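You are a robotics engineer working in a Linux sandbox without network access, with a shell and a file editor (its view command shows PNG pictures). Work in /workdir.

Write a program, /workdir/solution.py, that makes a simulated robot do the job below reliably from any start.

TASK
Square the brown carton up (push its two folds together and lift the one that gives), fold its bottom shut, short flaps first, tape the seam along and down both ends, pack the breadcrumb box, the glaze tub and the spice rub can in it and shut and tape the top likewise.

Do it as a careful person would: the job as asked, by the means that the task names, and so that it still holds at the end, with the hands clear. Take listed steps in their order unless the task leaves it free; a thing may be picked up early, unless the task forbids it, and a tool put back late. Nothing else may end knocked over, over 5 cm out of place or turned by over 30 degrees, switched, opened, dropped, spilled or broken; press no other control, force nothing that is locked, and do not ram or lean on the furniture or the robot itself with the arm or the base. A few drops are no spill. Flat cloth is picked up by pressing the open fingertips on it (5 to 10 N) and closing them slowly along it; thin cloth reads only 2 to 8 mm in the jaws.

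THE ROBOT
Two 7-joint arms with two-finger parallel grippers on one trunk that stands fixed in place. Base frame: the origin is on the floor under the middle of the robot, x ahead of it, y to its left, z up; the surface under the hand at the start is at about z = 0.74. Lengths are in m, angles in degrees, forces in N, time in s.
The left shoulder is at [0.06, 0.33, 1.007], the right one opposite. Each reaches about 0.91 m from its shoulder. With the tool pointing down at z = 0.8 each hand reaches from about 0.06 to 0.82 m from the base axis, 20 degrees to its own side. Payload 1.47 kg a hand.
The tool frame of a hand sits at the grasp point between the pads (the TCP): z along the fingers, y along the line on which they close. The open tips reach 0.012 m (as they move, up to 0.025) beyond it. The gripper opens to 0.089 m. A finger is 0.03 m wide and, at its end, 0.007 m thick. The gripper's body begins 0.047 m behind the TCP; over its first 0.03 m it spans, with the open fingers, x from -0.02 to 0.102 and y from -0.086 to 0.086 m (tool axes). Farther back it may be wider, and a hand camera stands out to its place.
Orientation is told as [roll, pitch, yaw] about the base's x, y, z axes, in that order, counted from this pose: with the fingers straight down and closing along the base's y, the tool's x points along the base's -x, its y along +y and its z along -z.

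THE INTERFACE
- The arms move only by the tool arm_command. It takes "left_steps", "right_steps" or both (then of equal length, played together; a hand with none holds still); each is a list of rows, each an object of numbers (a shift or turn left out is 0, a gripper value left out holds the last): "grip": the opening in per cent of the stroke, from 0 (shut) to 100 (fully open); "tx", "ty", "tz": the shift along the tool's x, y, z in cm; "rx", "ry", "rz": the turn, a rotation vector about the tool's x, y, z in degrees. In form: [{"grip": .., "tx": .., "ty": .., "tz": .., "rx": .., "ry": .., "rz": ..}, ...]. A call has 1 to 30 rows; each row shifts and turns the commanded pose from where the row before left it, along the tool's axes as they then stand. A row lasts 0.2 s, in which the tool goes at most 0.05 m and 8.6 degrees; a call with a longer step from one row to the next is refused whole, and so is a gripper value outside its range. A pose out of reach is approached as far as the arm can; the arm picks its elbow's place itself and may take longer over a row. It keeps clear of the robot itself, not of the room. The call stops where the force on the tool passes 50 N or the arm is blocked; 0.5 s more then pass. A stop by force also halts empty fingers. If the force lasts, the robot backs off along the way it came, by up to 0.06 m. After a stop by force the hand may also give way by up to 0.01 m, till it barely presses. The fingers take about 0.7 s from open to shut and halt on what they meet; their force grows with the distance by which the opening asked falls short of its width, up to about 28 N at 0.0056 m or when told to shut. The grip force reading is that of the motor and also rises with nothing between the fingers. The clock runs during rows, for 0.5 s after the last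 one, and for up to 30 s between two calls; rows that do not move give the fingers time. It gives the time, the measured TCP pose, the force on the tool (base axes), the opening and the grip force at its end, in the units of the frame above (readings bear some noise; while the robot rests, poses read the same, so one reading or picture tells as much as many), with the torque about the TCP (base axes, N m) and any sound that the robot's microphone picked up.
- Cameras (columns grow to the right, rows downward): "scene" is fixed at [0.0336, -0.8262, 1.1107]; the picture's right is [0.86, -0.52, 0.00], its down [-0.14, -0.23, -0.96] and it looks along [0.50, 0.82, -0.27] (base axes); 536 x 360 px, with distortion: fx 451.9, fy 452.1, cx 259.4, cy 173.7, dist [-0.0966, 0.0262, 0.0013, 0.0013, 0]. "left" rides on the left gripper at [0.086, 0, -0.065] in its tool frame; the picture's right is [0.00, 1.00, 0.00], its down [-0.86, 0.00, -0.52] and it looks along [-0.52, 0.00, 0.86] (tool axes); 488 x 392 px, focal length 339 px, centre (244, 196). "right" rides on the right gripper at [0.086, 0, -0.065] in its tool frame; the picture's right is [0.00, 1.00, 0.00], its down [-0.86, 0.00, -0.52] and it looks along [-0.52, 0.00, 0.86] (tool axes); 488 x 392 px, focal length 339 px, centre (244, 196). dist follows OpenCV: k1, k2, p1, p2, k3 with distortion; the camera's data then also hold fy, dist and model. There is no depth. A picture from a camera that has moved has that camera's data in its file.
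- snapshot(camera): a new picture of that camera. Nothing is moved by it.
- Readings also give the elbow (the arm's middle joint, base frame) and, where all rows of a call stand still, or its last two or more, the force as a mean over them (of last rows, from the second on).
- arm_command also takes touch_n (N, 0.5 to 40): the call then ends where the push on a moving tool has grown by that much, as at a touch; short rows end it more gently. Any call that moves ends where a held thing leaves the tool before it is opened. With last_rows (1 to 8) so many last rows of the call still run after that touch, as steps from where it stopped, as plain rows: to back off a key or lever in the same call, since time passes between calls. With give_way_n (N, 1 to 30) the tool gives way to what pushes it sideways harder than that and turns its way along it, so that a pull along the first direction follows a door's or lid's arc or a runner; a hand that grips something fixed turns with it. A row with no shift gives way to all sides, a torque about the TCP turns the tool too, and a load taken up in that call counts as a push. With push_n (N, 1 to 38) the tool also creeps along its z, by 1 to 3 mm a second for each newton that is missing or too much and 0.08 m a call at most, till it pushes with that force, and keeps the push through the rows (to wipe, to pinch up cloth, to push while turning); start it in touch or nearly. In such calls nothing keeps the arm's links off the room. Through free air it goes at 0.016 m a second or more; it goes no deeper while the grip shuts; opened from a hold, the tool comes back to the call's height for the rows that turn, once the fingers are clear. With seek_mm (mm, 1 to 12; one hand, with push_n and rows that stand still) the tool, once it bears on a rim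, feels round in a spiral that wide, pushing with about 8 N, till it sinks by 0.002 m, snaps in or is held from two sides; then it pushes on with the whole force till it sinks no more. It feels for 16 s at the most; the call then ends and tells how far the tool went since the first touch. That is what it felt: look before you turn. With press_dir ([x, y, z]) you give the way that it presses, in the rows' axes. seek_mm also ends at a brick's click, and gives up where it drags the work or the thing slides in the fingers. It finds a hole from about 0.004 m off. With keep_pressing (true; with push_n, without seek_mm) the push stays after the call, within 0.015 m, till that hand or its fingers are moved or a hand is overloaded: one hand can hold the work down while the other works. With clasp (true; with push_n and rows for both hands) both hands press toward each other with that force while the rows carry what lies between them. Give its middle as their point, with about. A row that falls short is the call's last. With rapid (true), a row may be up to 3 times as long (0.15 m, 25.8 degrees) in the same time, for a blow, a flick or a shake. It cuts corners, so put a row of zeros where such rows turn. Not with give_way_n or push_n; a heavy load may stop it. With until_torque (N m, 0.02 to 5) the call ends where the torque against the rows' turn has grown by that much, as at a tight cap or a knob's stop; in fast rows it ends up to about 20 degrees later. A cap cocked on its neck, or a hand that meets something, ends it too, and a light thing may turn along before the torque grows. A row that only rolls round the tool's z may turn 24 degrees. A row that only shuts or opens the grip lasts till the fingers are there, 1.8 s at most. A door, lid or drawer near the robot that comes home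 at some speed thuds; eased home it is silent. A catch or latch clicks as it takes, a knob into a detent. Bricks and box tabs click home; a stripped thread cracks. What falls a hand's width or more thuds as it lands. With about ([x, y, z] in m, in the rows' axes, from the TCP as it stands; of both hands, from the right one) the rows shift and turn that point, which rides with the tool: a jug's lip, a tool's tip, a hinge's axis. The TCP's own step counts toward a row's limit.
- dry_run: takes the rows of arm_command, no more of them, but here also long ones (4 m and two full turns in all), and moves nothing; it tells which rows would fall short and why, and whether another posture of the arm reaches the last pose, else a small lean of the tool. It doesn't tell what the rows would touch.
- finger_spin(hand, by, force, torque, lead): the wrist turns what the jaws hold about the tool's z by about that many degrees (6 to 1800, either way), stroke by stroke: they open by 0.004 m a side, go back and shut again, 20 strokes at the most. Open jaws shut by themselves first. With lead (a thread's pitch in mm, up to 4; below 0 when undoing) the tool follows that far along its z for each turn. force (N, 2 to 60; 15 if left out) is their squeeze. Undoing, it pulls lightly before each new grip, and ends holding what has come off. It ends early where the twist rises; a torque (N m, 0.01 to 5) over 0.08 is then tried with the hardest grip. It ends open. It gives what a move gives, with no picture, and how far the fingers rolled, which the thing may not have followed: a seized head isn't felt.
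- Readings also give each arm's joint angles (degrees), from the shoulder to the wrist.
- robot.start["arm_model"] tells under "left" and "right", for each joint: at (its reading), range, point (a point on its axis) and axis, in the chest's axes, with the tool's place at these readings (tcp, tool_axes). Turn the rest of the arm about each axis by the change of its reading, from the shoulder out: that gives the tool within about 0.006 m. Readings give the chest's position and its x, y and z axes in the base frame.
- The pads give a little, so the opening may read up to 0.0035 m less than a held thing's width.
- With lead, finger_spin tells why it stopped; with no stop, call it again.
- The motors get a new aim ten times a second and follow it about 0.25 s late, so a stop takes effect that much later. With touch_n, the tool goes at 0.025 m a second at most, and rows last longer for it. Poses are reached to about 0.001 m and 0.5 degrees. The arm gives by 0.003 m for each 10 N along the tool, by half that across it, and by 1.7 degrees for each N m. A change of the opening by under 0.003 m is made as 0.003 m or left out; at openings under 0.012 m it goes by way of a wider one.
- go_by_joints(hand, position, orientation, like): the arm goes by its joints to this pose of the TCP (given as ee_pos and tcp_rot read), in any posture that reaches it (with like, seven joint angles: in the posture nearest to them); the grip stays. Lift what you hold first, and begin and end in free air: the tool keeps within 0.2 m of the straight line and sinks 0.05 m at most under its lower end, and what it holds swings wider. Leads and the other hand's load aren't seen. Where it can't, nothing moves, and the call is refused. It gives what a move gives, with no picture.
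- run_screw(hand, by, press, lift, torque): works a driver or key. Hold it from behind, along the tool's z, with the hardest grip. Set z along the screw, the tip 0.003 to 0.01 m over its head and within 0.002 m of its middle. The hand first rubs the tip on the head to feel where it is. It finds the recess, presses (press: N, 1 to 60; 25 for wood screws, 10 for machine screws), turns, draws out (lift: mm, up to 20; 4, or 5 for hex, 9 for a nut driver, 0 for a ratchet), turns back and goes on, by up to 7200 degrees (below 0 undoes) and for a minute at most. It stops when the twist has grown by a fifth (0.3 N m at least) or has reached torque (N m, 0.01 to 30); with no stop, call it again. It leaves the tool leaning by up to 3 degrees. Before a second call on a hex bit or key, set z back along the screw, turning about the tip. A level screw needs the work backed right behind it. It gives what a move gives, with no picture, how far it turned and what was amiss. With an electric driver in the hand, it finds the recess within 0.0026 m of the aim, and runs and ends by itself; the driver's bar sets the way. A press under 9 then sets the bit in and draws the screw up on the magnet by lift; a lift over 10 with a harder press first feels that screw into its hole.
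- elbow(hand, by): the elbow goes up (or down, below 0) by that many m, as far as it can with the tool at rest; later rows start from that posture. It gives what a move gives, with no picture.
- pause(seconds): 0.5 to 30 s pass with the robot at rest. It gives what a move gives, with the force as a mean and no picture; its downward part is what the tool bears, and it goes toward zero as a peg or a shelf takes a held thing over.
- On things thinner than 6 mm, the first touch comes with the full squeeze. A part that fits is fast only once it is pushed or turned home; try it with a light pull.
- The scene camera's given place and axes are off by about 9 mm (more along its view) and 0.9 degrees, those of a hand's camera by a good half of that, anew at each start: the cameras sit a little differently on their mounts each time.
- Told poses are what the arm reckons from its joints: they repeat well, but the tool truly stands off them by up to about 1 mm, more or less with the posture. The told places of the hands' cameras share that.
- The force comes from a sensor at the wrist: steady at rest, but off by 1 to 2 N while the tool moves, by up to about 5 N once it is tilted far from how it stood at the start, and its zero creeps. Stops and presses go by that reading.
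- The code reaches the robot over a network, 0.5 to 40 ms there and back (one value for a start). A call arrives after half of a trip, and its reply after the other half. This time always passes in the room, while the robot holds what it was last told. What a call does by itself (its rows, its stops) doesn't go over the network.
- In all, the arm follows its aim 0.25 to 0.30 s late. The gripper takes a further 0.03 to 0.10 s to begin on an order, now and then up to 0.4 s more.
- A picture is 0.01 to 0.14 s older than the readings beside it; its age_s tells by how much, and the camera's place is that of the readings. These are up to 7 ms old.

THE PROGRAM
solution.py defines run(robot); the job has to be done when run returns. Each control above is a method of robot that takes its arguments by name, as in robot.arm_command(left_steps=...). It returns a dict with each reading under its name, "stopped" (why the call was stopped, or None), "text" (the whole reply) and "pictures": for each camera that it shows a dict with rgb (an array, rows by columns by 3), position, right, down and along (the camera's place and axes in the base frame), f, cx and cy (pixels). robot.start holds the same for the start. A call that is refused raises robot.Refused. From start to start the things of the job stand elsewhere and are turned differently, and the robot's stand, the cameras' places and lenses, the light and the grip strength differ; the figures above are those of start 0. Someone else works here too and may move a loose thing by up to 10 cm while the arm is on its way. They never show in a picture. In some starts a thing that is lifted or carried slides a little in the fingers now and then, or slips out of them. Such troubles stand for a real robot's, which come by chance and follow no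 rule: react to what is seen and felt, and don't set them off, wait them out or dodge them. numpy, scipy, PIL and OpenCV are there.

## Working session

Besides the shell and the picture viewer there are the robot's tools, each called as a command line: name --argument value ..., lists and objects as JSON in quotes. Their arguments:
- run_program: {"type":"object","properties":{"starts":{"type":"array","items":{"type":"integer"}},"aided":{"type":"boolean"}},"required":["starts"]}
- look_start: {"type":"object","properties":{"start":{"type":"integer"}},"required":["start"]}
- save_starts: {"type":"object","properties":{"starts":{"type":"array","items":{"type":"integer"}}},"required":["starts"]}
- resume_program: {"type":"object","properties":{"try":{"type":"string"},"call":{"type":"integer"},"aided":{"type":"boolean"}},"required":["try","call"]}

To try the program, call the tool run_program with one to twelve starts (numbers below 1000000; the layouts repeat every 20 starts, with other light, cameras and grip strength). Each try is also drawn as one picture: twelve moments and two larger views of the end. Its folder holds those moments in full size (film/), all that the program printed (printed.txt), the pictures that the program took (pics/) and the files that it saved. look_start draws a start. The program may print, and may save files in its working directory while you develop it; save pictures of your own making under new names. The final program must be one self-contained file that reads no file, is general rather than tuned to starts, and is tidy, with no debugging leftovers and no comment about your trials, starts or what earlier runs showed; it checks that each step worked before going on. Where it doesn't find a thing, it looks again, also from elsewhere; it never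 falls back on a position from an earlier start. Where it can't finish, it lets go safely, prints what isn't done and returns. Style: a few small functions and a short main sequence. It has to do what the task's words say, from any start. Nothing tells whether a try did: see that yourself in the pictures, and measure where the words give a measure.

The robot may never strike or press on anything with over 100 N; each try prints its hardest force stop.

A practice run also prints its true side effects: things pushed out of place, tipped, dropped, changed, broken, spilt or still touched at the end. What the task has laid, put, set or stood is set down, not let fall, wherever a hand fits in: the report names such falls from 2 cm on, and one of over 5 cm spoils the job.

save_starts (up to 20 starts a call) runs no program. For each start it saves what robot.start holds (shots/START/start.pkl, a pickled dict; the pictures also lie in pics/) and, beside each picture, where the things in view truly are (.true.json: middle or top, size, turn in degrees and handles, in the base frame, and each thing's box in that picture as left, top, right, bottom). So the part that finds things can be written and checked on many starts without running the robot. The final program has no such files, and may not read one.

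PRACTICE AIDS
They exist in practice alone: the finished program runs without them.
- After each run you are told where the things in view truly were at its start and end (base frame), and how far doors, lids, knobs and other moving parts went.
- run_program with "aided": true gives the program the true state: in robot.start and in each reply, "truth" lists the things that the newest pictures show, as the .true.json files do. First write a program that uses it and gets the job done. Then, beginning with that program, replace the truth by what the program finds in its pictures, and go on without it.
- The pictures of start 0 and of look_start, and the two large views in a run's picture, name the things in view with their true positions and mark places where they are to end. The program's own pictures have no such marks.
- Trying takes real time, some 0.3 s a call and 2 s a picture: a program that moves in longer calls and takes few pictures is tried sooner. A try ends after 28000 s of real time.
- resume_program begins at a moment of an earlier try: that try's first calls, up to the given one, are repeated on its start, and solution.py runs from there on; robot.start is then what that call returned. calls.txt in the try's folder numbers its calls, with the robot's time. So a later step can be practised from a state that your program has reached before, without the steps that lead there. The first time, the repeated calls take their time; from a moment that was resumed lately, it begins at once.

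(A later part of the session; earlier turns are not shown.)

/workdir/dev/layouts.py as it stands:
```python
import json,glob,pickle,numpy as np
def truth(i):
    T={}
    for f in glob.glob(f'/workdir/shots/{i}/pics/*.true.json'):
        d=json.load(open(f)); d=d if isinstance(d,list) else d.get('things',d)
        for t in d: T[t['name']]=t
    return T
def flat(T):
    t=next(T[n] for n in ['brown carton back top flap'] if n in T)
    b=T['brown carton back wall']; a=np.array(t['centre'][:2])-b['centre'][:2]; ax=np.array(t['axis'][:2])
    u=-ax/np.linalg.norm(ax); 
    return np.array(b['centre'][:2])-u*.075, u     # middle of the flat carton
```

```bash
cd /workdir && cat src/6_*.py
```

```text
# ---------------------------------------------------------------- paths of the hands

LONG_WALL, SHORT_WALL = 0.21, 0.15                  # from crease to crease
ON_FLAPS = TABLE + LONG_HINGE + FLAP - 0.001        # height of the walls' middle, standing on open flaps
ON_BOTTOM = TABLE + LONG_HINGE + CARD / 2           # the same on the shut bottom
GUN_GRIP = vec(-0.036, -0.017, TABLE + 0.029)       # where the handle is held, in the gun's frame
ROLLER = vec(0.177, 0.034, 0)                       # the roller's axis in the frame of the holding tool
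ROLLER_RADIUS = 0.012
HUB = vec(0.072, -0.026, -0.03)                     # the middle of the tape roll's face, in the same frame
PADS = vec(0, 0, 0.01)                              # the gun sags about this point


def pinch_poses(place, angle, slope, gap):
    """Shut fingertips on the two folds, with the walls at an angle and the lower long wall sloping."""
    u, steep = place.along, angle - slope
    down = toward(u, -Z, slope)
    diagonal = LONG_WALL * down + SHORT_WALL * toward(u, Z, steep)
    left = place.point(z=TABLE + 0.005 + LONG_WALL * np.sin(np.radians(slope))) - u * (diagonal @ u) / 2
    out = unit(diagonal) * (gap + 0.001 + 0.001 * ramp(angle, 0, 90))
    tilts = max(min(2 * slope, 30), steep - 48), -np.clip(min(angle - 5, 88 - steep), 0, 15)
    overlaps = 0.0035 + 0.006 * ramp(angle, 35, 75), 0.0035 + 0.004 * ramp(angle, 0, 3)
    return {hand: tool_at(fold, frame(toward(-Z, u, tilt), place.across), vec(0, 0.007 * SIDE[hand], TIP - overlap))
            for hand, fold, tilt, overlap in zip(HANDS, (left - out, left + diagonal + out), tilts, overlaps)}


def squaring_paths(start, end, gap):
    """Opens the flat carton between its folds, bends it past square and lays it on a long wall."""
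    def level(angle):
        opposite, beside = SHORT_WALL * toward(Y, X, angle)[:2]
        return (np.degrees(np.arctan2(opposite, LONG_WALL + beside)) - 5) * ramp(angle, 25, 60)

    states = [(angle, level(angle)) for angle in [1, 3, 5, 7, *range(10, 137, 3), 137]]
    turning = np.array([states[-1], (128, 28), (116, 11), (106, 6), (95, 6)])
    states += [tuple(a + (b - a) * k) for a, b in zip(turning, turning[1:]) for k in np.linspace(0.2, 1, 5)]
    poses, peak = [], 0
    for angle, slope in states:
        peak = max(peak, angle)
        share = vec(ramp(peak, 30, 90), ramp(peak, 50, 130), ramp(peak, 50, 120))
        place = Place(*(start + np.subtract(end, start) * share))
        poses.append(pinch_poses(place, angle, slope, gap - 0.003 * ramp(peak, 30, 10)))
    return by_hand(poses)


def by_hand(poses):
    return {hand: [pose[hand] for pose in poses] for hand in poses[0]}


def tipping(start, end, heights, lift):
    """Poses of the carton's middle while its near end is tipped up and it goes from place to place."""
    motions = []
    for k in np.linspace(0, 1, 16):
        place = Place(*(start + np.subtract(end, start) * vec(k, k, ramp(k, 0.2, 1))))
        z = TABLE + lift + toward(X, Y, 90 * k)[:2] @ (np.array(heights) - TABLE)
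        motions.append(Pose(place.point(z=z), turn(Z, place.heading) @ turn(X, -90 * k)))
    return [motions[0].at_height(heights[0])] + motions + [motions[-1].at_height(heights[1])]


def carried(motions, grasp):
    """The poses of a hand that rides with a body, grasp being its pose at the first motion."""
    first = motions[0]
    offset, R = first.R.T @ (grasp.p - first.p), first.R.T @ grasp.R
    return [Pose(motion.p + motion.R @ offset, motion.R @ R) for motion in motions]


def clasp_grasp(place, hand, half_width, z, pitch):
    """Two fingertips against one of the carton's side walls."""
    inward = place.along * SIDE[hand]
    R = frame(toward(toward(-Z, place.across, pitch), inward, 46), -inward)
    return tool_at(place.point(z=z) - inward * half_width, R, vec(-FINGER, 0, 0.019))


def fold_pose(hinge, inward, angle, radius, lean, face=1):
    """A shut fingertip on a flap's outer (face 1) or inner face (-1), the hand leaning outward."""
    R = frame(toward(-Z, inward, lean), -inward)
    normal = face * toward(-inward, Z, angle)
    tip = hinge + radius * toward(Z, inward, angle) + normal * (0.002 + FINGER * abs(R[:, 0] @ normal))
    return tool_at(tip, R, vec(0, 0, TIP))


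def sweep(start, end, step=6):
    return np.linspace(start, end, int(abs(end - start) / step) + 2)


def flap_paths(inward, middle, half, start, stop, lean, face=1):
    """Each hand on one of two facing flaps; inward is the way that the left hand's flap folds."""
    paths = {}
    for hand in HANDS:
        way = inward * SIDE[hand]
        paths[hand] = [fold_pose(middle - way * (half - CARD / 2), way, angle, 0.052, lean, face)
                       for angle in sweep(start, stop)]
    return paths


def long_flap_paths(place, height, start, stop, lean, face=1):
    return flap_paths(place.across, place.point(z=height + LONG_HINGE), HALF_WIDE, start, stop, lean, face)


def backing_paths(place, height):
    """Each hand's finger comes to rest inside a long wall, by its crease."""
    paths = {}
    for hand in HANDS:
        inward = place.across * SIDE[hand]
        pose = fold_pose(place.point(z=height + LONG_HINGE) - inward * (HALF_WIDE - CARD / 2), inward, 0, -0.003, 0, -1)
        paths[hand] = [pose.moved(inward * 0.01 + Z * 0.017), pose.moved(inward * 0.01), pose]
    return paths


def edge_flap_path(place, height, hand, angles):
    """Folds a long flap by bearing down on its top edge, which keeps the carton from sliding, then on its face."""
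    inward, roll = place.across * SIDE[hand], 30 * (hand == "left")
    hinge = place.point(z=height + LONG_HINGE) - inward * (HALF_WIDE - CARD / 2)
    poses = []
    for angle in angles:
        on_face = fold_pose(hinge, inward, angle, 0.052, 38)
        on_edge = tool_at(hinge + FLAP * toward(Z, inward, angle) - Z * 0.002, on_face.R, vec(0, 0, TIP))
        poses.append(Pose(on_edge.blend(on_face, ramp(angle, 20, 66)).p, on_face.R @ turn(Z, roll)))
    return poses


def seam_pose(place, top):
    """Two fingertips on the shut long flaps, one on each side of the seam near its end."""
    return tool_at(place.point(0.075, z=top), frame(toward(-Z, -place.along, 26), place.along), vec(0, 0, 0.02))


def seam_path(place, top):
    """From the seam up and out of the tape gun's way."""
    pose = seam_pose(place, top)
    return [pose, pose.moved(Z * 0.05), pose.moved(Z * 0.08 - place.across * 0.18)]


def steadying_pose(place, top):
    """Two fingertips on the left long flap, out of the way of the tape gun."""
    R = frame(toward(-Z, place.across, 40), -place.across)
    return tool_at(place.point(-0.02, -0.063, top), R, vec(FINGER, 0, 0.019))


def gun_lift(place):
    """From the grasp, tips the gun up over the foot of its roller: held level it would sag in the fingers."""
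    poses, foot = [], ROLLER + vec(0.007, 0.01, GUN_GRIP[2] - TABLE)
    for angle in range(0, 51, 10):
        R = turn(toward(place.along, place.across, 35), angle) @ frame(-Z, place.along)
        drawn_in = X * max(0, place.x - 0.455) * angle / 50
        poses.append(Pose(place.point(*GUN_GRIP[:2], TABLE - (R @ foot)[2]) - drawn_in, R))
    return poses + [poses[-1].at_height(1)]


def gun_pose(place, along, z, elevation, sag):
    """Holds the gun over the seam with its roller at a spot and the handle raised from the way it goes."""
    R = frame(np.cross(place.along, Z), -toward(place.along, Z, elevation))
    return tool_at(place.point(along, z=z) + R @ (PADS - ROLLER), R @ turn(Y, sag), PADS)


def gun_sag(before, after, tool):
    """How far the gun's nose has sunk in the fingers between two views of the red hub; tool is the first one's."""
    face = HUB - PADS + np.array([np.outer(np.arange(0.022, 0.047, 0.0005), toward(Y, -X, angle))
                                  for angle in range(-10, 125, 5)])

    def redness(view):
        a, b, _ = tints(view)
        return cv2.GaussianBlur(np.clip(a - b, -0.1, 0.3), (0, 0), 2)

    def look(layer, angle):
        return before.sample(layer, tool.p + (face @ turn(Y, angle) + PADS) @ tool.R.T)

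    wanted, layer = look(redness(before), 0), redness(after)
    return min(np.arange(-15, 30, 0.5), key=lambda angle: np.abs(look(layer, angle) - wanted).mean())


def taping_legs(place, top, sag=0):
    """The gun's way as named legs: the roller comes from the right, runs up the far wall, along and down."""
    wall = HALF_LONG + ROLLER_RADIUS
    legs = {"come": [(-wall - 0.014, 0.06, 95), (-wall - 0.014, -0.052, 95)],
            "up": [(-wall, -0.052, 95), (-wall, 0, 95), (-wall, 0.014, 95), (-0.116, 0.022, 95)],
            "half": [(-0.106, 0.012, 95), (-0.03, 0.011, 90)],
            "on": [(-0.03, 0.012, 90), (0.03, 0.01, 75), (0.1, 0.007, 48), (0.113, 0.007, 46), (0.128, 0.008, 45),
                   (0.134, -0.012, 45)],
            "down": [(wall, -0.012, 45), (wall, -0.054, 45), (wall, -0.054, 53)],
            "leave": [(wall + 0.03, -0.054, 56), (wall + 0.04, 0.07, 58)]}
    poses = {name: [gun_pose(place, along, top + z, elevation, sag) for along, z, elevation in leg]
             for name, leg in legs.items()}
    beside = gun_pose(place, -0.08, max(top + 0.06, 0.93), 80, sag).moved(place.across * 0.2)
    poses["come"].insert(0, beside)
    poses["leave"].append(beside)
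    return poses


def packing_path(good, place, heading, goal):
    """From a good's top over the flaps into the carton; the hand is tilted so that it fits in there.

    The headings are those of the hand's camera."""
    poses, start = [], place._replace(heading=heading)
    tips = good.solids[0][:, 2].max() - (0.008 if good is CAN else 0.012)
    for k in np.linspace(0, 1, 8):
        spot = Place(*(start + np.subtract(goal, start) * k))
        R = frame(toward(-Z, spot.along, 14 if good is BOX else -12), spot.along)
        poses.append(tool_at(spot.point(z=tips), R, vec(0, 0, 0.02)))
    high = [pose.moved(Z * 0.2) for pose in poses]
    return [poses[0], *high, poses[-1].moved(-Z * 0.005), high[-1]]
```

```bash
cd /workdir && cat src/7_*.py src/8_*.py
```

```text
# ---------------------------------------------------------------- steps

LYING = carton_shape(OPEN, OPEN, TABLE + HALF_WIDE, turn(X, 90))
ON_END = carton_shape(OPEN, SHUT, TABLE + HALF_LONG, np.column_stack([Z, -X, -Y]))


class End(NamedTuple):
    """One end of the carton while it is uppermost."""
    name: str
    lower: tuple        # the flaps at the other end
    height: float       # of the walls' middle
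    peak: float         # how far its short flaps can be bent
    leftmost: float     # y of the place where it is taped, on a narrow table

    def shape(self, short=0, long=0):
        return carton_shape((short, long), self.lower, self.height)

    @property
    def top(self):
        return self.height + LONG_HINGE + CARD / 2

    @property
    def clear(self):
        """A height at which the fingers pass over its upright flaps."""
        return self.top + 0.125


BOTTOM = End("bottom", OPEN, ON_FLAPS, 137, -0.07)
TOP = End("top", SHUT, ON_BOTTOM, 128, -0.02)
SET, ROOF, SPREAD = 75, 50, -22     # where flaps spring back to: folded short, folded long and spread long ones


def make_room(scene):
    """Slides the flat carton on the table if something stands too near one of its folds."""
    def plan(place):
        moves = sorted(itertools.product(np.arange(-0.08, 0.05, 0.02), (-0.02, 0, 0.02), range(-16, 17, 8)),
                       key=lambda move: np.linalg.norm(np.multiply(move, (1, 1, 0.003))))
        wanted = [(u, v, -0.005) for u in np.linspace(-0.18, 0.18, 7) for v in np.linspace(-0.126, 0.126, 7)]
        goal = scene.roomiest([Place(*np.add(place, move)) for move in moves],
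                              wanted + [(u, v, 0.034) for u in (-0.181, 0.181) for v in (-0.015, 0.015)])
        return {hand: [Pose(spot.point(-0.1 * SIDE[hand], z=TABLE + TIP + 0.02), frame(-Z, spot.across))
                       for spot in (place, goal)] for hand in HANDS}

    hands, (start, goal) = scene.hands, plan(scene.places[CARTON])["left"]
    if np.linalg.norm(goal.p - start.p) < 0.001:
        return
    paths = plan(scene.approach(CARTON, plan, TABLE + 0.12, grip=0))
    for hand in HANDS:
        hands.press(hand, -Z, 5, 0.022)
    hands.move({hand: [path[1].at_height(hands.aim[hand].p[2])] for hand, path in paths.items()}, step=0.008)
    scene.find(FLAT)


def pinch(hands, poses_at, gaps, way, newtons):
    """Narrows the gap between the hands and the carton until they press on it from both sides."""
    free = hands.force("right") - hands.force("left")
    for gap in gaps:
        hands.move(poses_at(gap), step=0.005)
        force = (hands.force("right") - hands.force("left") - free) @ way / 2
        if force > newtons:
            break
    if force < 2:
        raise Trouble("the carton was not felt between the hands")
    return gap


def square(scene):
    """Pinches the flat carton between its folds, opens it and bends it till it stays square."""
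    hands, end = scene.hands, scene.squaring_spot()

    def beside(place, gap=0.007):
        return by_hand([pinch_poses(place, 0, 0, gap)])

    def plan(place):
        return {hand: beside(place)[hand] + path + [path[-1].at_height(TABLE + 0.21)]
                for hand, path in squaring_paths(place, end, 0.007).items()}

    make_room(scene)
    start = scene.approach(CARTON, plan, TABLE + 0.12, grip=0)
    pinch(hands, lambda gap: beside(start, gap), np.arange(0.002, -0.0045, -0.001), start.along, 6)
    paths = squaring_paths(start, end, 0)
    with scene.making(LYING):
        hands.move(part(paths, 0, -20), step=0.02)
        hands.wait(10)
        hands.move(part(paths, -20), step=0.02)
        hands.move({"left": [hands.aim["left"].moved(-end.along * 0.02)],
                    "right": [hands.aim["right"].moved(end.along * 0.03 + Z * 0.015)]}, step=0.006)
        scene.places[CARTON] = end


def tumble(scene, wanted, facing, goal, half_width, heights, pitches):
    """Clasps the carton between both hands, which face it turned by an angle, and tips its near end up."""
    hands = scene.hands

    def paths(place, gap):
        start = place._replace(heading=place.heading + facing)
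        motions, z = tipping(start, goal, heights, 0.02), max(heights[0], TABLE + 0.1)
        return {hand: carried(motions, clasp_grasp(start, hand, half_width + gap, z, pitch))
                for hand, pitch in zip(HANDS, pitches)}

    def plan(place):
        wide, tight = paths(place, 0.027), paths(place, 0)
        return {hand: [path[0], *tight[hand], path[-1], path[-1].at_height(heights[1] + 0.13)]
                for hand, path in wide.items()}

    place = scene.approach(CARTON, plan, heights[0] + 0.13, grip=55)
    hands.move(part(paths(place, 0.009), 0, 1), step=0.006)
    gap = pinch(hands, lambda gap: part(paths(place, gap), 0, 1), (0.006, *np.arange(0.003, -0.007, -0.0015)),
                toward(X, Y, place.heading + facing), 2)
    with scene.making(wanted):
        hands.move(part(paths(place, gap), 1), step=0.03, clasp=True, push_n=5)
        hands.move(part(paths(place, 0.027), -1), step=0.008)
        scene.places[CARTON] = goal


def stand_up(scene):
    tumble(scene, BOTTOM.shape(), 0, scene.folding_spot(), HALF_LONG, (TABLE + HALF_WIDE, ON_FLAPS), (40, 40))


def lay_over(scene):
    spot = scene.taping_spot(BOTTOM.leftmost)
    farthest = min(scene.leaflet.foot(0.17), scene.leaflet.foot(-0.4)) - 0.125      # the wrists swing out behind it
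    goal = Place(min(spot.x + 0.04, farthest), np.clip(spot.y - 0.025, -0.15, -0.11), -90)
    tumble(scene, ON_END, 90, goal, HALF_WIDE, (ON_FLAPS, TABLE + HALF_LONG), (24, 42))


def carry(scene, plan, height, wanted, goal):
    """Takes the carton by a flap at the first pose of a planned path and sets it down at the last."""
    hands = scene.hands
    path = plan(scene.approach(CARTON, lambda place: {"right": [backed(plan(place)[0], 0.06)] + plan(place)}, height, 40))
    hands.move({"right": path[:1]}, step=0.015)
    hands.take("right", 0.0005, 0.008)
    with scene.making(wanted):
        hands.move({"right": path[:-1]}, step=0.025)
        hands.move({"right": path[-1:]}, step=0.006)
        hands.release("right", 0.033)
        hands.move({"right": [backed(hands.aim["right"], 0.05)]}, step=0.025)
        scene.places[CARTON] = goal


def open_upward(scene):
    """Stands the carton on its bottom by one long flap."""
    goal = scene.folding_spot()

    def plan(place):
        motions = tipping(place, goal._replace(heading=goal.heading - 90), (TABLE + HALF_LONG, ON_BOTTOM), 0.02)
        spot = place.point(CARD / 2 - HALF_WIDE, -0.112, TABLE + HALF_LONG + 0.025)
        return carried(motions, Pose(spot, frame(toward(-Z, place.across, 43), Z)))

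    carry(scene, plan, TABLE + 0.26, TOP.shape(), goal)


def swivel(scene, end, goal):
    """Turns and shifts the standing carton to a place by its far long flap, unless it is there."""
    def plan(place):
        spots = [Place(*(place + np.subtract(goal, place) * k)) for k in np.linspace(0, 1, 12)]
        poses = [Pose(spot.point(0, HALF_WIDE - CARD / 2, end.top + 0.06), frame(-Z, -spot.along)) for spot in spots]
        return poses[:1] + [pose.moved(Z * 0.008) for pose in poses] + poses[-1:]

    for _ in range(ATTEMPTS):
        scene.places[CARTON] = scene.places[CARTON].facing(-130)
        if scene.places[CARTON].distance(goal) < 0.035:
            return
        carry(scene, plan, end.clear, scene.shapes[CARTON], goal)
    raise Trouble("the carton does not come to its place")


def bend(hands, paths, seconds):
    """Bends flaps along paths, holds them while their creases set and lets them spring back."""
    hands.move(part(paths, 0, 1))
    free = {hand: hands.force(hand) for hand in HANDS}
    hands.move(paths, step=0.02)
    felt = min(np.linalg.norm(hands.force(hand) - free[hand]) for hand in HANDS)
    hands.wait(seconds)
    hands.move({hand: path[::-1][:len(path) * 2 // 3 + 1] for hand, path in paths.items()}, step=0.02)
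    if felt < 1.5:
        raise Trouble("a flap was not felt")


def spread_long_flaps(scene):
    """Bends the top's long flaps outward to let a hand in, while a finger backs the opposite wall."""
    def paths(place, hand):
        return {**backing_paths(place, TOP.height), hand: long_flap_paths(place, TOP.height, 20, -50, 25, -1)[hand]}

    def plan(place):
        return {hand: paths(place, "left")[hand] + paths(place, "right")[hand] for hand in HANDS}

    swivel(scene, TOP, scene.folding_spot())
    place = scene.approach(CARTON, plan, TOP.clear, grip=0)
    for hand in HANDS:
        bend(scene.hands, paths(place, hand), 2)
    scene.find(TOP.shape(0, SPREAD))


def raise_long_flaps(scene):
    def plan(place):
        return long_flap_paths(place, TOP.height, SPREAD - 20, 7, 20)

    bend(scene.hands, plan(scene.approach(CARTON, plan, TOP.clear, grip=0)), 2)
    scene.shapes[CARTON] = TOP.shape()


def fold_short_flaps(scene, end):
    """Folds both at once, so that the carton stays put."""
    def plan(place):
        return flap_paths(place.along, place.point(z=end.height + SHORT_HINGE), HALF_LONG, -20, end.peak, 22)

    swivel(scene, end, scene.folding_spot())
    paths = plan(scene.approach(CARTON, plan, end.clear, grip=0))
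    with scene.making(end.shape(SET)):
        bend(scene.hands, paths, 3)


def turn_seam(scene, end):
    swivel(scene, end, scene.taping_spot(end.leftmost))


def fold_long_flaps(scene, end):
    """Folds the left long flap while the right hand keeps the short ones down, then the right one."""
    hands = scene.hands

    def plan(place):
        hold = Pose(place.point(0, 0.03, end.height + SHORT_HINGE), frame(-Z, place.across))
        left, right = (edge_flap_path(place, end.height, hand, range(0, 89, 4)) for hand in HANDS)
        return {"left": [left[0].moved(Z * 0.02)] + left,
                "right": [hold.moved(Z * 0.04), hold, hold.at_height(end.clear), right[0].at_height(end.clear)] + right}

    left, right = plan(scene.approach(CARTON, plan, end.clear, grip={"left": 0, "right": 100})).values()
    with scene.making(end.shape(SET, ROOF)):
        free = hands.force("left")
        hands.move({"left": left[1:2], "right": right[1:2]}, step=0.008)
        hands.move({"left": left[1:18]}, step=0.015)
        hands.move({"right": right[2:3]})
        hands.move({"right": [right[3], right[4].moved(Z * 0.01)]}, grip=0)
        hands.move({"left": left[18:]}, step=0.015)
        hands.press("left", -Z, 10, 0.02, free)
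        hands.move({"right": right[4:]}, step=0.015)
        hands.wait(3)


# ---------------------------------------------------------------- packing

GRIPPER_BODY = np.vstack([block((-0.022, 0.022), (-0.078, 0.078), [-0.055]), block([0.11], (-0.04, 0.04), [-0.07]),
                          block([-0.04], (-0.03, 0.03), [-0.14])])


def hand_fits(scene, grasp):
    """Tells whether the open hand keeps clear of the other things at a grasp."""
    carton = scene.places[CARTON]
    fingers = grasp.p + block((-FINGER, FINGER), (-0.045, 0.045), [0]) @ grasp.R.T
    body = grasp.p + GRIPPER_BODY @ grasp.R.T
    along, across = np.abs((body - carton.point()) @ np.column_stack([carton.along, carton.across])).T
    return (np.all((along > HALF_LONG + 0.008) | (across > HALF_WIDE + 0.04))
            and all(scene.leaflet.gap(point) > 0.015 for point in body)
            and all(scene.room(vec(*point[:2], 0)) > 0.003 for point in fingers))


def packing_choice(scene, good, along, cameras):
    """The hand and the headings of its camera, at the good and in the carton, that strain the arm least."""
    carton, seen = scene.places[CARTON], scene.places[good.name]
    least, best = np.inf, None
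    for hand, ahead in (("left", -45), ("right", 45)):
        headings = ahead + np.array([0, -45, 45, -90, 90, -135, 135])
        if good is BOX:
            headings = {round(seen.facing(heading).heading) for heading in headings}
        for heading, camera in itertools.product(headings, cameras):
            goal = Place(*carton.point(along)[:2], ahead + (carton.heading + camera - ahead + 180) % 360 - 180)
            path = packing_path(good, seen, heading, goal)
            if least > 1.5 and hand_fits(scene, path[0]):
                effort = scene.hands.effort(hand, [path[1]] + path) + 3 * (hand == "right")
                if effort < least:
                    least, best = effort, (hand, heading, goal)
    return best


def pull_carton_from(scene, good):
    """Draws the carton by its right short flap away from a good that has come to lie too near it."""
    carton = scene.places[CARTON]
    way = np.sign((carton.point() - scene.places[good.name].point()) @ carton.along)
    goal = Place(*carton.point(0.06 * way)[:2], -90)

    def plan(place):
        return [Pose(spot.point(HALF_LONG - CARD / 2, 0, TOP.top + 0.055), frame(-Z, spot.across))
                for spot in (place, goal, goal)]

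    carry(scene, plan, TOP.clear, scene.shapes[CARTON], goal)


def put_in(scene, good, hand, heading, goal):
    """Takes a good and lowers it into the carton by feel, or takes it back if it does not go in."""
    def plan(place):
        return {hand: packing_path(good, place, place.facing(heading).heading if good is BOX else heading, goal)}

    hands = scene.hands
    _, *high, low, _ = plan(scene.approach(good.name, plan, TABLE + 0.13, grip=85))[hand]
    hands.take(hand, 0.044, 0.058)
    hands.move({hand: high}, step=0.035)
    hands.move({hand: [low]}, step=0.008, touch_n=3.5)
    if hands.aim[hand].p[2] > low.p[2] + 0.052:
        hands.move({hand: high[::-1]}, step=0.035)
        raise Trouble("the way into the carton is barred")
    hands.release(hand, 0.005)
    hands.shift(hand, Z * 0.02, step=0.007)
    hands.move({hand: high[-1:]}, step=0.03, grip=45)


def seen_inside(scene, good):
    """Tells whether a look from above shows a good's colour in the carton."""
    carton = scene.places[CARTON]
    floor = [[carton.point(u, v, TABLE + 0.04) for u in np.arange(-0.1, 0.1, 0.004)]
             for v in np.arange(-0.07, 0.07, 0.004)]
    views = scene.views_from({"left": [((carton.x, carton.y + 0.05, 1.22), carton[:2], -80)]})
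    return any(np.sum(view.sample(colour_map(view, good.colour), floor) > 0.5) > 25 for view in views)


def pack(scene, good, along, cameras):
    """Sets a good into the carton at a spot along it, with the hand's camera at one of some angles to that way."""
    choice = packing_choice(scene, good, along, cameras)
    if choice is None:
        pull_carton_from(scene, good)
        raise Trouble(f"there was no room to take the {good.name}")
    with scene.making(scene.shapes[CARTON]):
        put_in(scene, good, *choice)
    if not seen_inside(scene, good):
        scene.find(good)
        raise Trouble(f"the {good.name} is not in the carton")
    del scene.places[good.name]


# ---------------------------------------------------------------- taping

RIPS = {"up": 2, "half": 2, "on": 5, "down": 2}     # at least so often the tape is heard on each stretch


def hold_seam(scene, end):
    """Presses the long flaps shut with the left hand and tells where that leaves the seam."""
    def plan(place):
        return {"left": [seam_pose(place, end.top + 0.07)] + seam_path(place, end.top)}

    hands = scene.hands
    place = scene.approach(CARTON, plan, end.top + 0.1, grip=80)
    free = hands.force("left")
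    hands.move({"left": [seam_pose(place, end.top + 0.008)]}, step=0.01)
    hands.press("left", -Z, 16, 0.02, free)
    hands.holding_down.add("left")
    seam, contrast = seam_line(scene.view("left"), place, end.top)
    if contrast > 0.1:      # else tape hides it, and then the flaps were flat and did not shift the carton
        scene.places[CARTON] = seam
    return scene.places[CARTON]


def steady_carton(hands, place, end):
    """Moves the left hand from the seam to the edge of the top, where the tape gun passes it."""
    steady = steadying_pose(place, end.top)
    hands.move({"left": seam_path(place, end.top)[1:]}, step=0.03)
    hands.swing("left", [steady.moved(vec(0, 0.15, 0.08)), steady])
    hands.move({"left": [steady.moved(Z * 0.04), steady.moved(Z * 0.005)]}, step=0.025, grip=60)
    hands.press("left", -Z, 14, 0.025)


def take_gun(scene, way):
    """Takes hold of the tape gun in a posture that suits its way and the way back."""
    def plan(gun):
        return {"right": gun_lift(gun) + way + gun_lift(scene.gun_home or gun)[::-1]}

    gun = scene.approach(GUN.name, plan, TABLE + 0.15, grip=50)
    scene.hands.take("right", 0.017, 0.027)
    scene.gun_home = scene.gun_home or gun


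def lay_gun_down(scene, way):
    hands, home = scene.hands, gun_lift(scene.gun_home)[::-1]
    hands.move({"right": [*way, home[0], home[1].moved(Z * 0.03)]}, step=0.035)
    hands.move({"right": [*home[1:], home[-1].moved(-Z * 0.01)]}, touch_n=12)
    hands.release("right", 0.023)
    scene.places[GUN.name], scene.gun_home = scene.gun_home, None


def put_gun_back(scene):
    """Finds the tape gun if it was lost on its way, and takes it back to its place."""
    if scene.gun_home:
        scene.find(GUN)
        take_gun(scene, [])
        lay_gun_down(scene, gun_lift(scene.places[GUN.name]))


def bring_gun(scene, place, end):
    """Brings the gun behind the carton; gives its way from there, corrected for how it sits in the fingers."""
    hands, legs = scene.hands, taping_legs(place, end.top)
    take_gun(scene, sum(legs.values(), []))
    view, tool = scene.view("right"), hands.pose("right")
    hands.move({"right": gun_lift(scene.places[GUN.name]) + legs["come"][:-1]}, step=0.035)
    sag = gun_sag(view, scene.view("right"), tool)
    if abs(sag) > 10:
        lay_gun_down(scene, legs["come"][:1])
        raise Trouble("the tape gun slid in the fingers")
    return taping_legs(place, end.top, sag)


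def run_gun(scene, place, end, legs):
    """Rolls the gun up the far wall, along the seam and down the near wall, listening for the tape."""
    hands = scene.hands
    hands.move({"right": legs["come"][1:]}, step=0.02)
    free = hands.force("right")
    try:
        for name, push, way_out in (("up", place.along, legs["come"][1::-1]), ("half", -Z, legs["come"][1::-1]),
                                    ("on", -Z, legs["leave"][1:]), ("down", -place.along, legs["leave"])):
            if name == "on":
                steady_carton(hands, place, end)
            hands.heard.clear()
            hands.press("right", push, 6.5, 0.04, free, give=0.001 if push[2] == 0 else 0.0004)
            depth = (hands.aim["right"].p - legs[name][0].p) @ push
            hands.move({"right": [pose.moved(push * depth) for pose in legs[name][1:]]}, step=0.005)
            if hands.heard["rip"] < RIPS[name]:
                raise Trouble("the tape did not come off the roll")
        scene.taped.add(end.name)
    finally:
        if "right" in hands.carrying:
            hands.move({"right": way_out[:1]}, step=0.012)
            lay_gun_down(scene, way_out[1:])


def tape(scene, end):
    """Holds the long flaps shut with the left hand while the right one tapes them."""
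    hands = scene.hands
    if end.name not in scene.taped:
        put_gun_back(scene)
        place = hold_seam(scene, end)
        run_gun(scene, place, end, bring_gun(scene, place, end))
        hands.shift("left", Z * 0.05 - place.across * 0.03)
        hands.holding_down.clear()
    scene.find(end.shape(*SHUT))


# ---------------------------------------------------------------- the job

JOB = [("look over the table", Scene.survey),
       ("square the carton", square),
       ("stand it bottom up", stand_up),
       ("fold the bottom's short flaps", fold_short_flaps, BOTTOM),
       ("turn the bottom's seam to the tape gun", turn_seam, BOTTOM),
       ("fold the bottom's long flaps", fold_long_flaps, BOTTOM),
       ("tape the bottom", tape, BOTTOM),
       ("put the tape gun back", put_gun_back),
       ("lay the carton over", lay_over),
       ("stand it top up", open_upward),
       ("spread the top's long flaps", spread_long_flaps),
       ("pack the breadcrumb box", pack, BOX, 0, (90, -90)),
       ("pack the glaze tub", pack, TUB, 0.066, (180,)),
       ("pack the spice rub can", pack, CAN, -0.066, (0,)),
       ("raise the top's long flaps", raise_long_flaps),
       ("fold the top's short flaps", fold_short_flaps, TOP),
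       ("turn the top's seam to the tape gun", turn_seam, TOP),
       ("fold the top's long flaps", fold_long_flaps, TOP),
       ("tape the top", tape, TOP),
       ("put the tape gun back", put_gun_back)]


def attempt(scene, name, step, *arguments):
    """Does a step, and again after letting go if it goes wrong; tells whether it worked."""
    for count in range(ATTEMPTS):
        try:
            if count:
                scene.hands.let_go()
            step(scene, *arguments)
            return True
        except (Trouble, scene.hands.robot.Refused) as trouble:
            print(f"Trying to {name}: {trouble}.")
    return False


def run(robot):
    scene = Scene(Hands(robot))
    for done, entry in enumerate(JOB):
        if not attempt(scene, *entry):
            print("Not done:", "; ".join(name for name, *_ in JOB[done:]))
            break
    attempt(scene, "take the hands away", lambda scene: scene.hands.let_go())
```

```bash
cd /workdir && cat dev/go.py && cat dev/tail.py && cat dev/sum.sh dev/mk.sh && cat dev/src.py
```

```text
"""go.py [last=N] [snap=1,2] [rows=N] [halt=0] [from=RUN:STEP] -> solution.py with the dev tail"""
import sys,glob,pickle,base64,ast
a=dict(x.split('=') for x in sys.argv[1:]); first,state,n0=0,'',0
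if 'from' in a:
    run,first=a['from'].split(':'); first=int(first); d=glob.glob(f'/workdir/runs/{run}*')[0]
    raw=open(f'{d}/state{first:02d}.pkl','rb').read(); n0=pickle.loads(raw)['n']; state=base64.b64encode(raw).decode(); print('resume',d.split('/')[-1],'call',n0)
s=''.join(open(f).read() for f in sorted(glob.glob('/workdir/src/*.py')))
if 'exp' in a: s+=open('/workdir/dev/'+a['exp']+'.py').read()+f"\nJOB[{first}]=('experiment',experiment)\n"; a['last']=first
s+=f"\nN0={n0}; FIRST={first}; LAST={a.get('last',99)}; SNAP=[{a.get('snap','')}]; SNAP_ROWS={a.get('rows',1)}; CHUNK={a.get('chunk',99)}; HALT={a.get('halt',1)}; END_SNAP={a.get('end',1)}; REFUSED_COUNTS=0; EYE={a.get('eye',0)}; SHOWS={a.get('shows',1)}; STATE='{state}'\n"+open('/workdir/dev/tail.py').read()
ast.parse(s); open('/workdir/solution.py','w').write(s)


# ================================================================ dev tail
import base64, pickle, traceback, time
from PIL import Image
np.set_printoptions(precision=3, suppress=True, linewidth=250)
LOG = open('log.txt', 'w'); TRUTH = {}; ARMS = {}; LASTQ = {}; DEV = dict(n=N0, step=-1, fit=0)
def log(*a): print(*a, file=LOG, flush=True)
def where():
    fs = [f for f in traceback.extract_stack() if f.name not in ('where', 'call', 'run', '<lambda>', 'move', 'wrapped', 'best_fit', 'attempt', '__exit__', 'approach', 'making') and f.filename == __file__]
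    return '>'.join(f.name for f in fs if f.name != 'tape' or f is fs[0])
def carton_truth(T):
    o = ''
    walls = [T.get(n) for n in ('brown carton', 'brown carton back wall', 'brown carton left wall', 'brown carton right wall')]
    c = [None if w is None else np.array(w['centre']) for w in walls]
    mid = (c[0] + c[1]) / 2 if c[0] is not None and c[1] is not None else (c[2] + c[3]) / 2 if c[2] is not None and c[3] is not None else None
    if mid is not None: o += f' mid={mid}'
    if walls[0]: o += f" yaw={walls[0].get('yaw')} tilt={walls[0].get('tilt')}"
    o += ' ' + ' '.join(''.join(w[0] for w in n.split()[2:-1]) + ('W' if 'wall' in n else '') + '=%.0f' % t['now'] for n, t in sorted(T.items()) if 'now' in t and n.startswith('brown'))
    return o
def truth_of(name, T):
    if name == 'carton': return carton_truth(T)
    return ' '.join(f"{t['centre']} yaw={t.get('yaw')} tilt={t.get('tilt')}" for n, t in T.items() if name in n and 'centre' in t)
class Proxy:
    def __init__(s, robot): s.r = robot; s.Refused = robot.Refused; s.start = dict(robot.start)
    def __getattr__(s, name):
        def call(**k):
            rows = max(len(k.get(h + '_steps', [])) for h in HANDS)
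            if DEV['step'] in SNAP and rows > CHUNK and not any(w in where() for w in ('withdraw', 'ready', 'find')):
                for i in range(0, rows, CHUNK):
                    r = call(**{a: b[i:i + CHUNK] if a.endswith('_steps') else b for a, b in k.items()})
                    if r['stopped']: break
                return r
            try: r = getattr(s.r, name)(**k)
            except s.r.Refused as e:
                DEV['n'] += REFUSED_COUNTS; log('   REFUSED', name, where(), str(e)[:300]); raise
            DEV['n'] += 1
            if name == 'snapshot':
                TRUTH.clear(); TRUTH.update({t['name']: t for t in r.get('truth') or []})
                log(DEV['n'], 'snap', k['camera'], *([carton_truth(TRUTH)] if k['camera'] == 'scene' else [])); return r
            opts = {a: (len(b) if a.endswith('steps') else b) for a, b in k.items() if a not in ('position', 'orientation', 'like')}
            o = f"{DEV['n']} {r['t']:.1f} {where()} " + ' '.join(f"{a.replace('_steps', '')}={b}" for a, b in opts.items())
            for h in HANDS:
                o += f" |{h[0].upper()} {np.array(r[h + '_ee_pos'])} F{np.round(r[h + '_wrist_force'], 1)} w{r[h + '_grip_width'] * 1000:.1f}"
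                q = np.array(r[h + '_joint angles']); st = ARMS[h].strain(q)
                if len(k.get(h + '_steps', [])) > 1 and h in LASTQ and not r['stopped']:
                    e = LASTQ[h]; W = ARMS[h].forward(e)[0]
                    for row in k[h + '_steps']:
                        W = Pose(W.p + W.R @ vec(row['tx'], row['ty'], row['tz']) / 100, W.R @ Rotation.from_rotvec([row['rx'], row['ry'], row['rz']], degrees=True).as_matrix())
                        e = None if e is None else ARMS[h].solve(W, e, .04)
                    if e is None or np.abs(e - q).max() > 7: o += f" DEVIATES from{LASTQ[h].round().astype(int)} emu{None if e is None else e.round().astype(int)} real{q.round().astype(int)}"
                LASTQ[h] = q
                if st > 6 and DEV['step']: o += f' STRAIN{st:.0f}'
                if name == 'go_by_joints' and k['hand'] == h and np.abs(q - k['like']).max() > 8: o += f" OTHER{np.round(k['like']).astype(int)}"
                if name == 'go_by_joints' and k['hand'] == h or st > 6 and DEV['step'] or r['stopped'] and 'block' in r['stopped']: o += f" q{np.round(r[h + '_joint angles']).astype(int)}"
            if 'run_gun' in where() or 'steady' in where():
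                Pr = Pose(np.array(r['right_ee_pos']), Rotation.from_euler('xyz', r['right_tcp_rot'], degrees=True).as_matrix() @ TOOL_DOWN); pl = DEV['scene'].places['carton']; d = Pr.p + Pr.R @ ROLLER - pl.point()
                o += f" ROLLER {d @ pl.along * 1000:.0f} {(d[2] - (BOTTOM if DEV['step'] < 9 else TOP).top) * 1000:.0f} e{np.degrees(np.arctan2(-Pr.R[2, 0], -Pr.R[:, 0] @ pl.along)):.0f}"
            if where().endswith(('take>shift', 'take')): o += f" GRIP{max(r['left_grip_force'], r['right_grip_force'])}"
            notes = [l for l in r['text'].split('\n') if not l.startswith(('t:', 'left_', 'right_', 'chest', 'stops so', 'left joints allow', 'right joints allow', 'stopped'))]
            log(o.replace('  ', ' ').replace('[ ', '['), *([f"STOP {r['stopped']}"] if r['stopped'] else []), *[n[:200] for n in notes])
            if name == 'arm_command' and DEV['step'] in SNAP and not EYE and rows >= SNAP_ROWS and not any(w in where() for w in ('withdraw', 'ready', 'find')): s.snapshot(camera='scene')
            if EYE and rows >= EYE and DEV['step'] in SNAP and 'scene' in DEV:
                for h in list(DEV['scene'].hands.carrying):
                    s.snapshot(camera=h); g = TRUTH.get('red tape gun')
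                    if g: Pr = Pose(np.array(r['right_ee_pos']), Rotation.from_euler('xyz', r['right_tcp_rot'], degrees=True).as_matrix() @ TOOL_DOWN); log('   INHAND', (Pr.R.T @ (g['centre'] - Pr.p) * 1000).round(), g.get('yaw'), g.get('tilt'), 'T', np.round(Pr.R.T @ r['right_wrist_torque'], 2))
            return r
        return call
real_fit = best_fit
def best_fit(views, shapes, starts):
    t0 = time.process_time(); fit, shape, place = real_fit(views, shapes, starts)
    if shape is None: log('   FIT none', shapes[0].name); return fit, shape, place
    DEV['fit'] += 1
    log(f"   FIT#{DEV['fit']} {where()} {shape.name}[{[s is shape for s in shapes].index(True)}/{len(shapes)}] {fit:.2f} {np.array(place)} from {np.array(starts[0])} ({len(views)} views {time.process_time() - t0:.1f}s) TRUE {truth_of(shape.name, TRUTH)}")
    if len(views) < 7 or fit < .9:
        ims = []
        for v in views[-4:]:
            im = v.rgb.copy(); cv2.drawContours(im, cv2.findContours((silhouette(v, shape, place) == 2).astype(np.uint8), cv2.RETR_LIST, cv2.CHAIN_APPROX_NONE)[0], -1, (0, 255, 255), 1); ims.append(im)
        Image.fromarray(np.hstack(ims)).save(f"fit{DEV['fit']:02d}.jpg", quality=88)
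        pickle.dump([(v.hand, {k: x for k, x in v.picture.items()}) for v in views] + [dict(TRUTH), tuple(starts[0])], open(f"fit{DEV['fit']:02d}.pkl", 'wb'))
    return fit, shape, place
real_seam = seam_line
def seam_line(view, place, top):
    r = real_seam(view, place, top); DEV['fit'] += 1; log(f"   SEAM#{DEV['fit']} {r[1]:.3f} {np.array(r[0])} from {np.array(place)} TRUE {carton_truth(TRUTH)}")
    pickle.dump([(view.hand, dict(view.picture)), dict(TRUTH), tuple(place)], open(f"fit{DEV['fit']:02d}.pkl", 'wb')); return r
real_sag = gun_sag
def gun_sag(before, after, tool):
    r = real_sag(before, after, tool); g = TRUTH.get('red tape gun') or {}; log('   SAG', r, 'TRUE tilt', g.get('tilt')); return r
real_sample = View.sample
def sample(view, layer, grid):
    r = real_sample(view, layer, grid)
    if len(grid) == 36 or len(grid) == 35:
        DEV['fit'] += 1; log(f"   INSIDE#{DEV['fit']}", np.sum(r > .5), *[np.sum(real_sample(view, colour_map(view, g.colour), grid) > .5) for g in GOODS]); Image.fromarray(view.rgb).save(f"inside{DEV['fit']:02d}.jpg", quality=90)
    if len(grid) == 6:
        DEV['fit'] += 1; log(f"   TAPE#{DEV['fit']}", np.round(np.linalg.norm(np.median(r[:, :3], axis=1) - np.median(r[:, 3:], axis=1), axis=1), 2)); im = view.rgb.copy()
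        for u, v in view.project(np.array(grid)).reshape(-1, 2): cv2.circle(im, (int(u + .5), int(v + .5)), 1, (0, 0, 255), -1)
        Image.fromarray(im).save(f"tape{DEV['fit']:02d}.png")
    return r
View.sample = sample
def freeze(v):
    return ('Leaflet', tuple(v)) if isinstance(v, Leaflet) else ('Place', tuple(v)) if isinstance(v, Place) else ('Shape', tuple(v)) if isinstance(v, Shape) else v if isinstance(v, Counter) else {k: freeze(x) for k, x in v.items()} if isinstance(v, dict) else v
def thaw(v):
    if isinstance(v, Counter): return v
    if isinstance(v, tuple) and v and isinstance(v[0], str) and v[0] == 'Leaflet': return Leaflet(*v[1])
    if isinstance(v, np.ndarray) and v.shape == (2,): return Leaflet(v, .2)
    if isinstance(v, tuple) and v and isinstance(v[0], str) and v[0] == 'Shape': return {s.name: s for s in (GUN, *GOODS)}.get(v[1][0]) or Shape(*v[1])
    return Place(*v[1]) if isinstance(v, tuple) and v and isinstance(v[0], str) and v[0] == 'Place' else {k: thaw(x) for k, x in v.items()} if isinstance(v, dict) else v
def tape_shows(scene, end, side):
    """Tells whether tape, which is yellower than card or gleams, covers one half of the seam and runs down that end."""
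    place = scene.places[FLAT.name]
    pose = eye_pose(place.point(side * 0.235, z=1.13), place.point(side * 0.09, z=0.86), 90 + side * 65)
    scene.hands.ready({"right": [pose]}, grip=100)
    view = scene.view("right")
    place = refine([view], end.shape(*SHUT), place)
    spots = [(along, end.top) for along in (0.01, 0.035, 0.06, 0.085)] + [(HALF_LONG, end.top - z) for z in (0.018, 0.032)]
    grid = [[place.point(side * along, across, z) for across in (-0.008, 0, 0.008, -0.055, -0.045, 0.045, 0.055)]
            for along, z in spots]
    _, yellow, light = tints(view)
    looks = view.sample(np.dstack([yellow, np.log(light) / 2]), grid)
    return np.all(np.linalg.norm(np.median(looks[:, :3], axis=1) - np.median(looks[:, 3:], axis=1), axis=1) > 0.1)


real_tape = tape
def tape(scene, end):
    real_tape(scene, end)
    if SHOWS:
        for side in (1, -1):
            try: tape_shows(scene, end, side)
            except Trouble as e: log('   TAPE view failed', e)
for n in (6, 18): JOB[n] = (JOB[n][0], tape, JOB[n][2]) if JOB[n][1] is real_tape else JOB[n]
class Until(BaseException): pass
def dev_step(n, step):
    def wrapped(scene, *args):
        if n < FIRST: return
        if n == FIRST and STATE and DEV['step'] < 0:
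            st = pickle.loads(base64.b64decode(STATE)); vars(scene).update(thaw(st['scene'])); scene.hands.clear = st['clear']; scene.hands.arms['left'].wall = st.get('wall', .5)
        DEV['scene'] = scene; DEV['step'] = n; ARMS['left'].wall = scene.hands.arms['left'].wall
        if n == 1: log('WALL', ARMS['left'].wall, 'LEAFLET', scene.leaflet)
        if DEV.get('saved') != n: DEV['saved'] = n; pickle.dump(dict(n=DEV['n'], scene=freeze({k: v for k, v in vars(scene).items() if k != 'hands'}), clear=scene.hands.clear, wall=scene.hands.arms['left'].wall,
                         model={k: scene.hands.robot.start[k] for k in ('arm_model', 'chest position')}), open(f'state{n:02d}.pkl', 'wb'))
        if n > LAST: raise Until
        log(f'==== {n} {JOB[n][0]} (after call {DEV["n"]})')
        try: return step(scene, *args)
        except Exception as e:
            log('!!!!', repr(e), '' if isinstance(e, Trouble) else traceback.format_exc()); HALT and print('!!', n, repr(e)[:150])
            if HALT: scene.hands.robot.snapshot(camera='scene'); raise Until
            raise
        finally:
            if n and END_SNAP: scene.hands.robot.snapshot(camera='scene')
    return wrapped
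for n, job in enumerate(JOB): JOB[n] = (job[0], dev_step(n, job[1]), *job[2:])
real_print = print
def print(*a, **k):
    real_print(*a, **k)
    if 'file' not in k: log('PRINT', *a)
real_run = run
def run(robot):
    robot = Proxy(robot)
    if STATE: robot.start.update(pickle.loads(base64.b64decode(STATE))['model'])
    ARMS.update({h: Arm(robot.start, h) for h in HANDS})
    try: real_run(robot)
    except Until: pass
#!/bin/bash
# sum.sh RUN : compact summary
for d in /workdir/runs/$1*; do echo "== $(basename $d)"; grep -h "PRINT\|!!!!\|REFUSED" $d/log.txt | cut -c1-160
grep -h "INSIDE#\|SAG\|SEAM#" $d/log.txt | sed 's/ \[.*//; s/ TRUE.*//; s/#[0-9]*//' | tr -s ' ' | tr '\n' ';'; echo
echo "GRIP" $(grep -ho "GRIP[0-9.]*" $d/log.txt | head -1 | cut -c5-) "finds" $(grep -c "FIT#.*find" $d/log.txt) "minfit" $(grep -h "FIT#.*find" $d/log.txt | sed 's/.*\] \([01]\.[0-9]*\) .*/\1/' | sort | head -3) "| still" $(grep -h "FIT#.*still" $d/log.txt | sed 's/.*\] \(-\?[01]\.[0-9]*\) .*/\1/' | sort -n | head -3) "| leant" $(grep -c leant $d/log.txt) "DEV" $(grep -c DEVIATES $d/log.txt) "STRAIN" $(grep -ho "STRAIN[0-9]*" $d/log.txt | cut -c7- | sort -n | tail -1)
grep -h STOP $d/log.txt | sed 's/^\([0-9]*\) [0-9.]* \([^ ]*\) .*STOP/\1 \2/' | grep -v "held thing left" | grep -v "lay_gun_down.*as much\|put_in .*as much" | cut -c1-150
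done
#!/bin/bash
cd /workdir; cat "$@" > solution.py; python3 -c "import ast;ast.parse(open('solution.py').read())"
import sys,glob,pickle,warnings; warnings.simplefilter('ignore')
sys.path.insert(0,'/workdir/dev')
for f in sorted(glob.glob('/workdir/src/*.py')): exec(compile(open(f).read(),f,'exec'))
np.set_printoptions(precision=3,suppress=True,linewidth=200)
START=pickle.load(open('/workdir/shots/0/start.pkl','rb'))
```

```bash
cd /workdir && (CH=1 timeout 560 python3 dev/fake.py > tmp/fake_out.txt 2>&1; tail -40 tmp/fake_out.txt | cut -c1-330)
```

```text
 0 S=0.39 -0.11 F=0.37 -0.11 W=0.40 -0.05 -157 6R:4 8L:11 18R:4 t=667 b(0.25,0.15)R-13>180/4s g(0.48,0.17)L-90>90/5s s(0.39,0.21)L-45>-90/0s
 1 S=0.44 -0.17 F=0.41 -0.13 W=0.44 -0.11 -167 8LEAFl6:20 18R:4 t=667 b(0.47,0.09)L10>0/0s g(0.63,0.36)L90>90/5s s(0.36,0.25)L-45>-90/0s
 2 S=0.38 -0.11 F=0.36 -0.12 W=0.39 -0.06 -157 1L:5 6R:4 8L:14 16L:5 18R:4 t=658 b(0.27,0.13)L66>0/3s g(0.44,0.13)L-90>90/5s s(0.43,0.24)L-45>-90/0s
 3 S=0.48 -0.11 F=0.46 -0.13 W=0.49 -0.11 -172 t=634 b(0.41,0.24)L-94>0/0s g(0.40,0.09)L0>90/4s s(0.60,0.10)L-45>-90/0s
 4 S=0.48 -0.11 F=0.46 -0.11 W=0.49 -0.11 -172 t=641 b(0.52,0.40)L-6>0/4s g(0.53,0.20)L-45>90/0s s(0.38,0.39)L-45>-90/0s
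 5 S=0.42 -0.16 F=0.40 -0.14 W=0.43 -0.10 -164 18R:4 t=643 b(0.39,0.12)L56>0/0s g(0.49,0.09)L-45>90/5s s(0.60,0.22)L-45>-90/0s
 6 S=0.44 -0.11 F=0.42 -0.12 W=0.45 -0.11 -168 2L:6 11L:7 13L:5 18R:4 t=651 b(0.47,0.24)L-7>-180/3s g(0.36,0.10)L0>90/4s s(0.57,0.25)L-90>-90/4s
 7 S=0.37 -0.11 F=0.35 -0.11 W=0.38 -0.03 -153 2R:5 6R:5 6gun0.135 8L:7 18L:5 18LEAFr6:25 t=656 b(0.49,0.18)L96>0/0s g(0.32,0.25)L-45>90/6s s(0.44,0.33)L-45>-90/0s
 8 S=0.40 -0.11 F=0.38 -0.11 W=0.41 -0.07 -160 1L:7 18R:4 t=653 b(0.50,0.17)L-14>-180/4s g(0.51,0.29)L0>90/5s s(0.38,0.24)L-45>-90/0s
 9 S=0.45 -0.13 F=0.43 -0.14 W=0.47 -0.11 -170 t=638 b(0.36,0.12)L74>0/0s g(0.51,0.12)L0>90/6s s(0.34,0.24)L-45>-90/0s
10 S=0.37 -0.11 F=0.35 -0.11 W=0.38 -0.03 -153 2R:5 6R:5 6gun0.136 8L:7 11R:4 18L:5 18LEAFr6:25 t=667 b(0.27,0.25)R12>0/4s g(0.41,0.37)L0>90/7s s(0.55,0.33)L-45>-90/0s
11 S=0.43 -0.11 F=0.41 -0.11 W=0.44 -0.09 -165 1R:5 18R:4 t=661 b(0.32,0.18)L-178>0/4s g(0.53,0.21)L-45>90/0s s(0.64,0.27)L90>-90/1s
12 S=0.52 -0.15 F=0.47 -0.12 W=0.49 -0.11 -172 t=636 b(0.47,0.11)L9>0/0s g(0.45,0.20)L90>90/5s s(0.67,0.19)L-45>-90/0s
13 S=0.51 -0.12 F=0.47 -0.16 W=0.49 -0.11 -172 t=656 b(0.42,0.08)L53>0/5s g(0.57,0.11)L-45>90/6s s(0.49,0.22)L-90>-90/4s
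14 S=0.42 -0.11 F=0.40 -0.11 W=0.43 -0.10 -165 13L:5 18R:5 t=657 b(0.60,0.26)L-118>0/0s g(0.45,0.16)L-90>90/1s s(0.28,0.26)L0>-90/6s
15 S=0.48 -0.11 F=0.46 -0.13 W=0.49 -0.11 -172 t=658 b(0.34,0.10)L-181>0/5s g(0.39,0.20)L45>90/7s s(0.56,0.23)L-45>-90/0s
16 S=0.41 -0.11 F=0.39 -0.13 W=0.42 -0.07 -161 18R:4 t=646 b(0.51,0.21)L146>0/3s g(0.30,0.21)L-45>90/6s s(0.32,0.09)L0>-90/0s
17 S=0.48 -0.11 F=0.46 -0.11 W=0.49 -0.11 -172 t=641 b(0.51,0.35)L-5>-180/4s g(0.70,0.24)L90>90/2s s(0.58,0.17)L-45>-90/0s
18 S=0.42 -0.12 F=0.40 -0.11 W=0.43 -0.09 -163 8L:5 18R:4 t=645 b(0.31,0.14)L98>0/0s g(0.44,0.14)L-45>90/0s s(0.36,0.24)L-45>-90/0s
19 S=0.48 -0.11 F=0.46 -0.11 W=0.49 -0.11 -172 t=644 b(0.54,0.36)L10>-180/1s g(0.37,0.25)L-45>90/1s s(0.49,0.27)L-45>-90/0s
```

```bash
cd /workdir && python3 dev/go.py halt=0 shows=0 end=0
```

```text
(no output)
```

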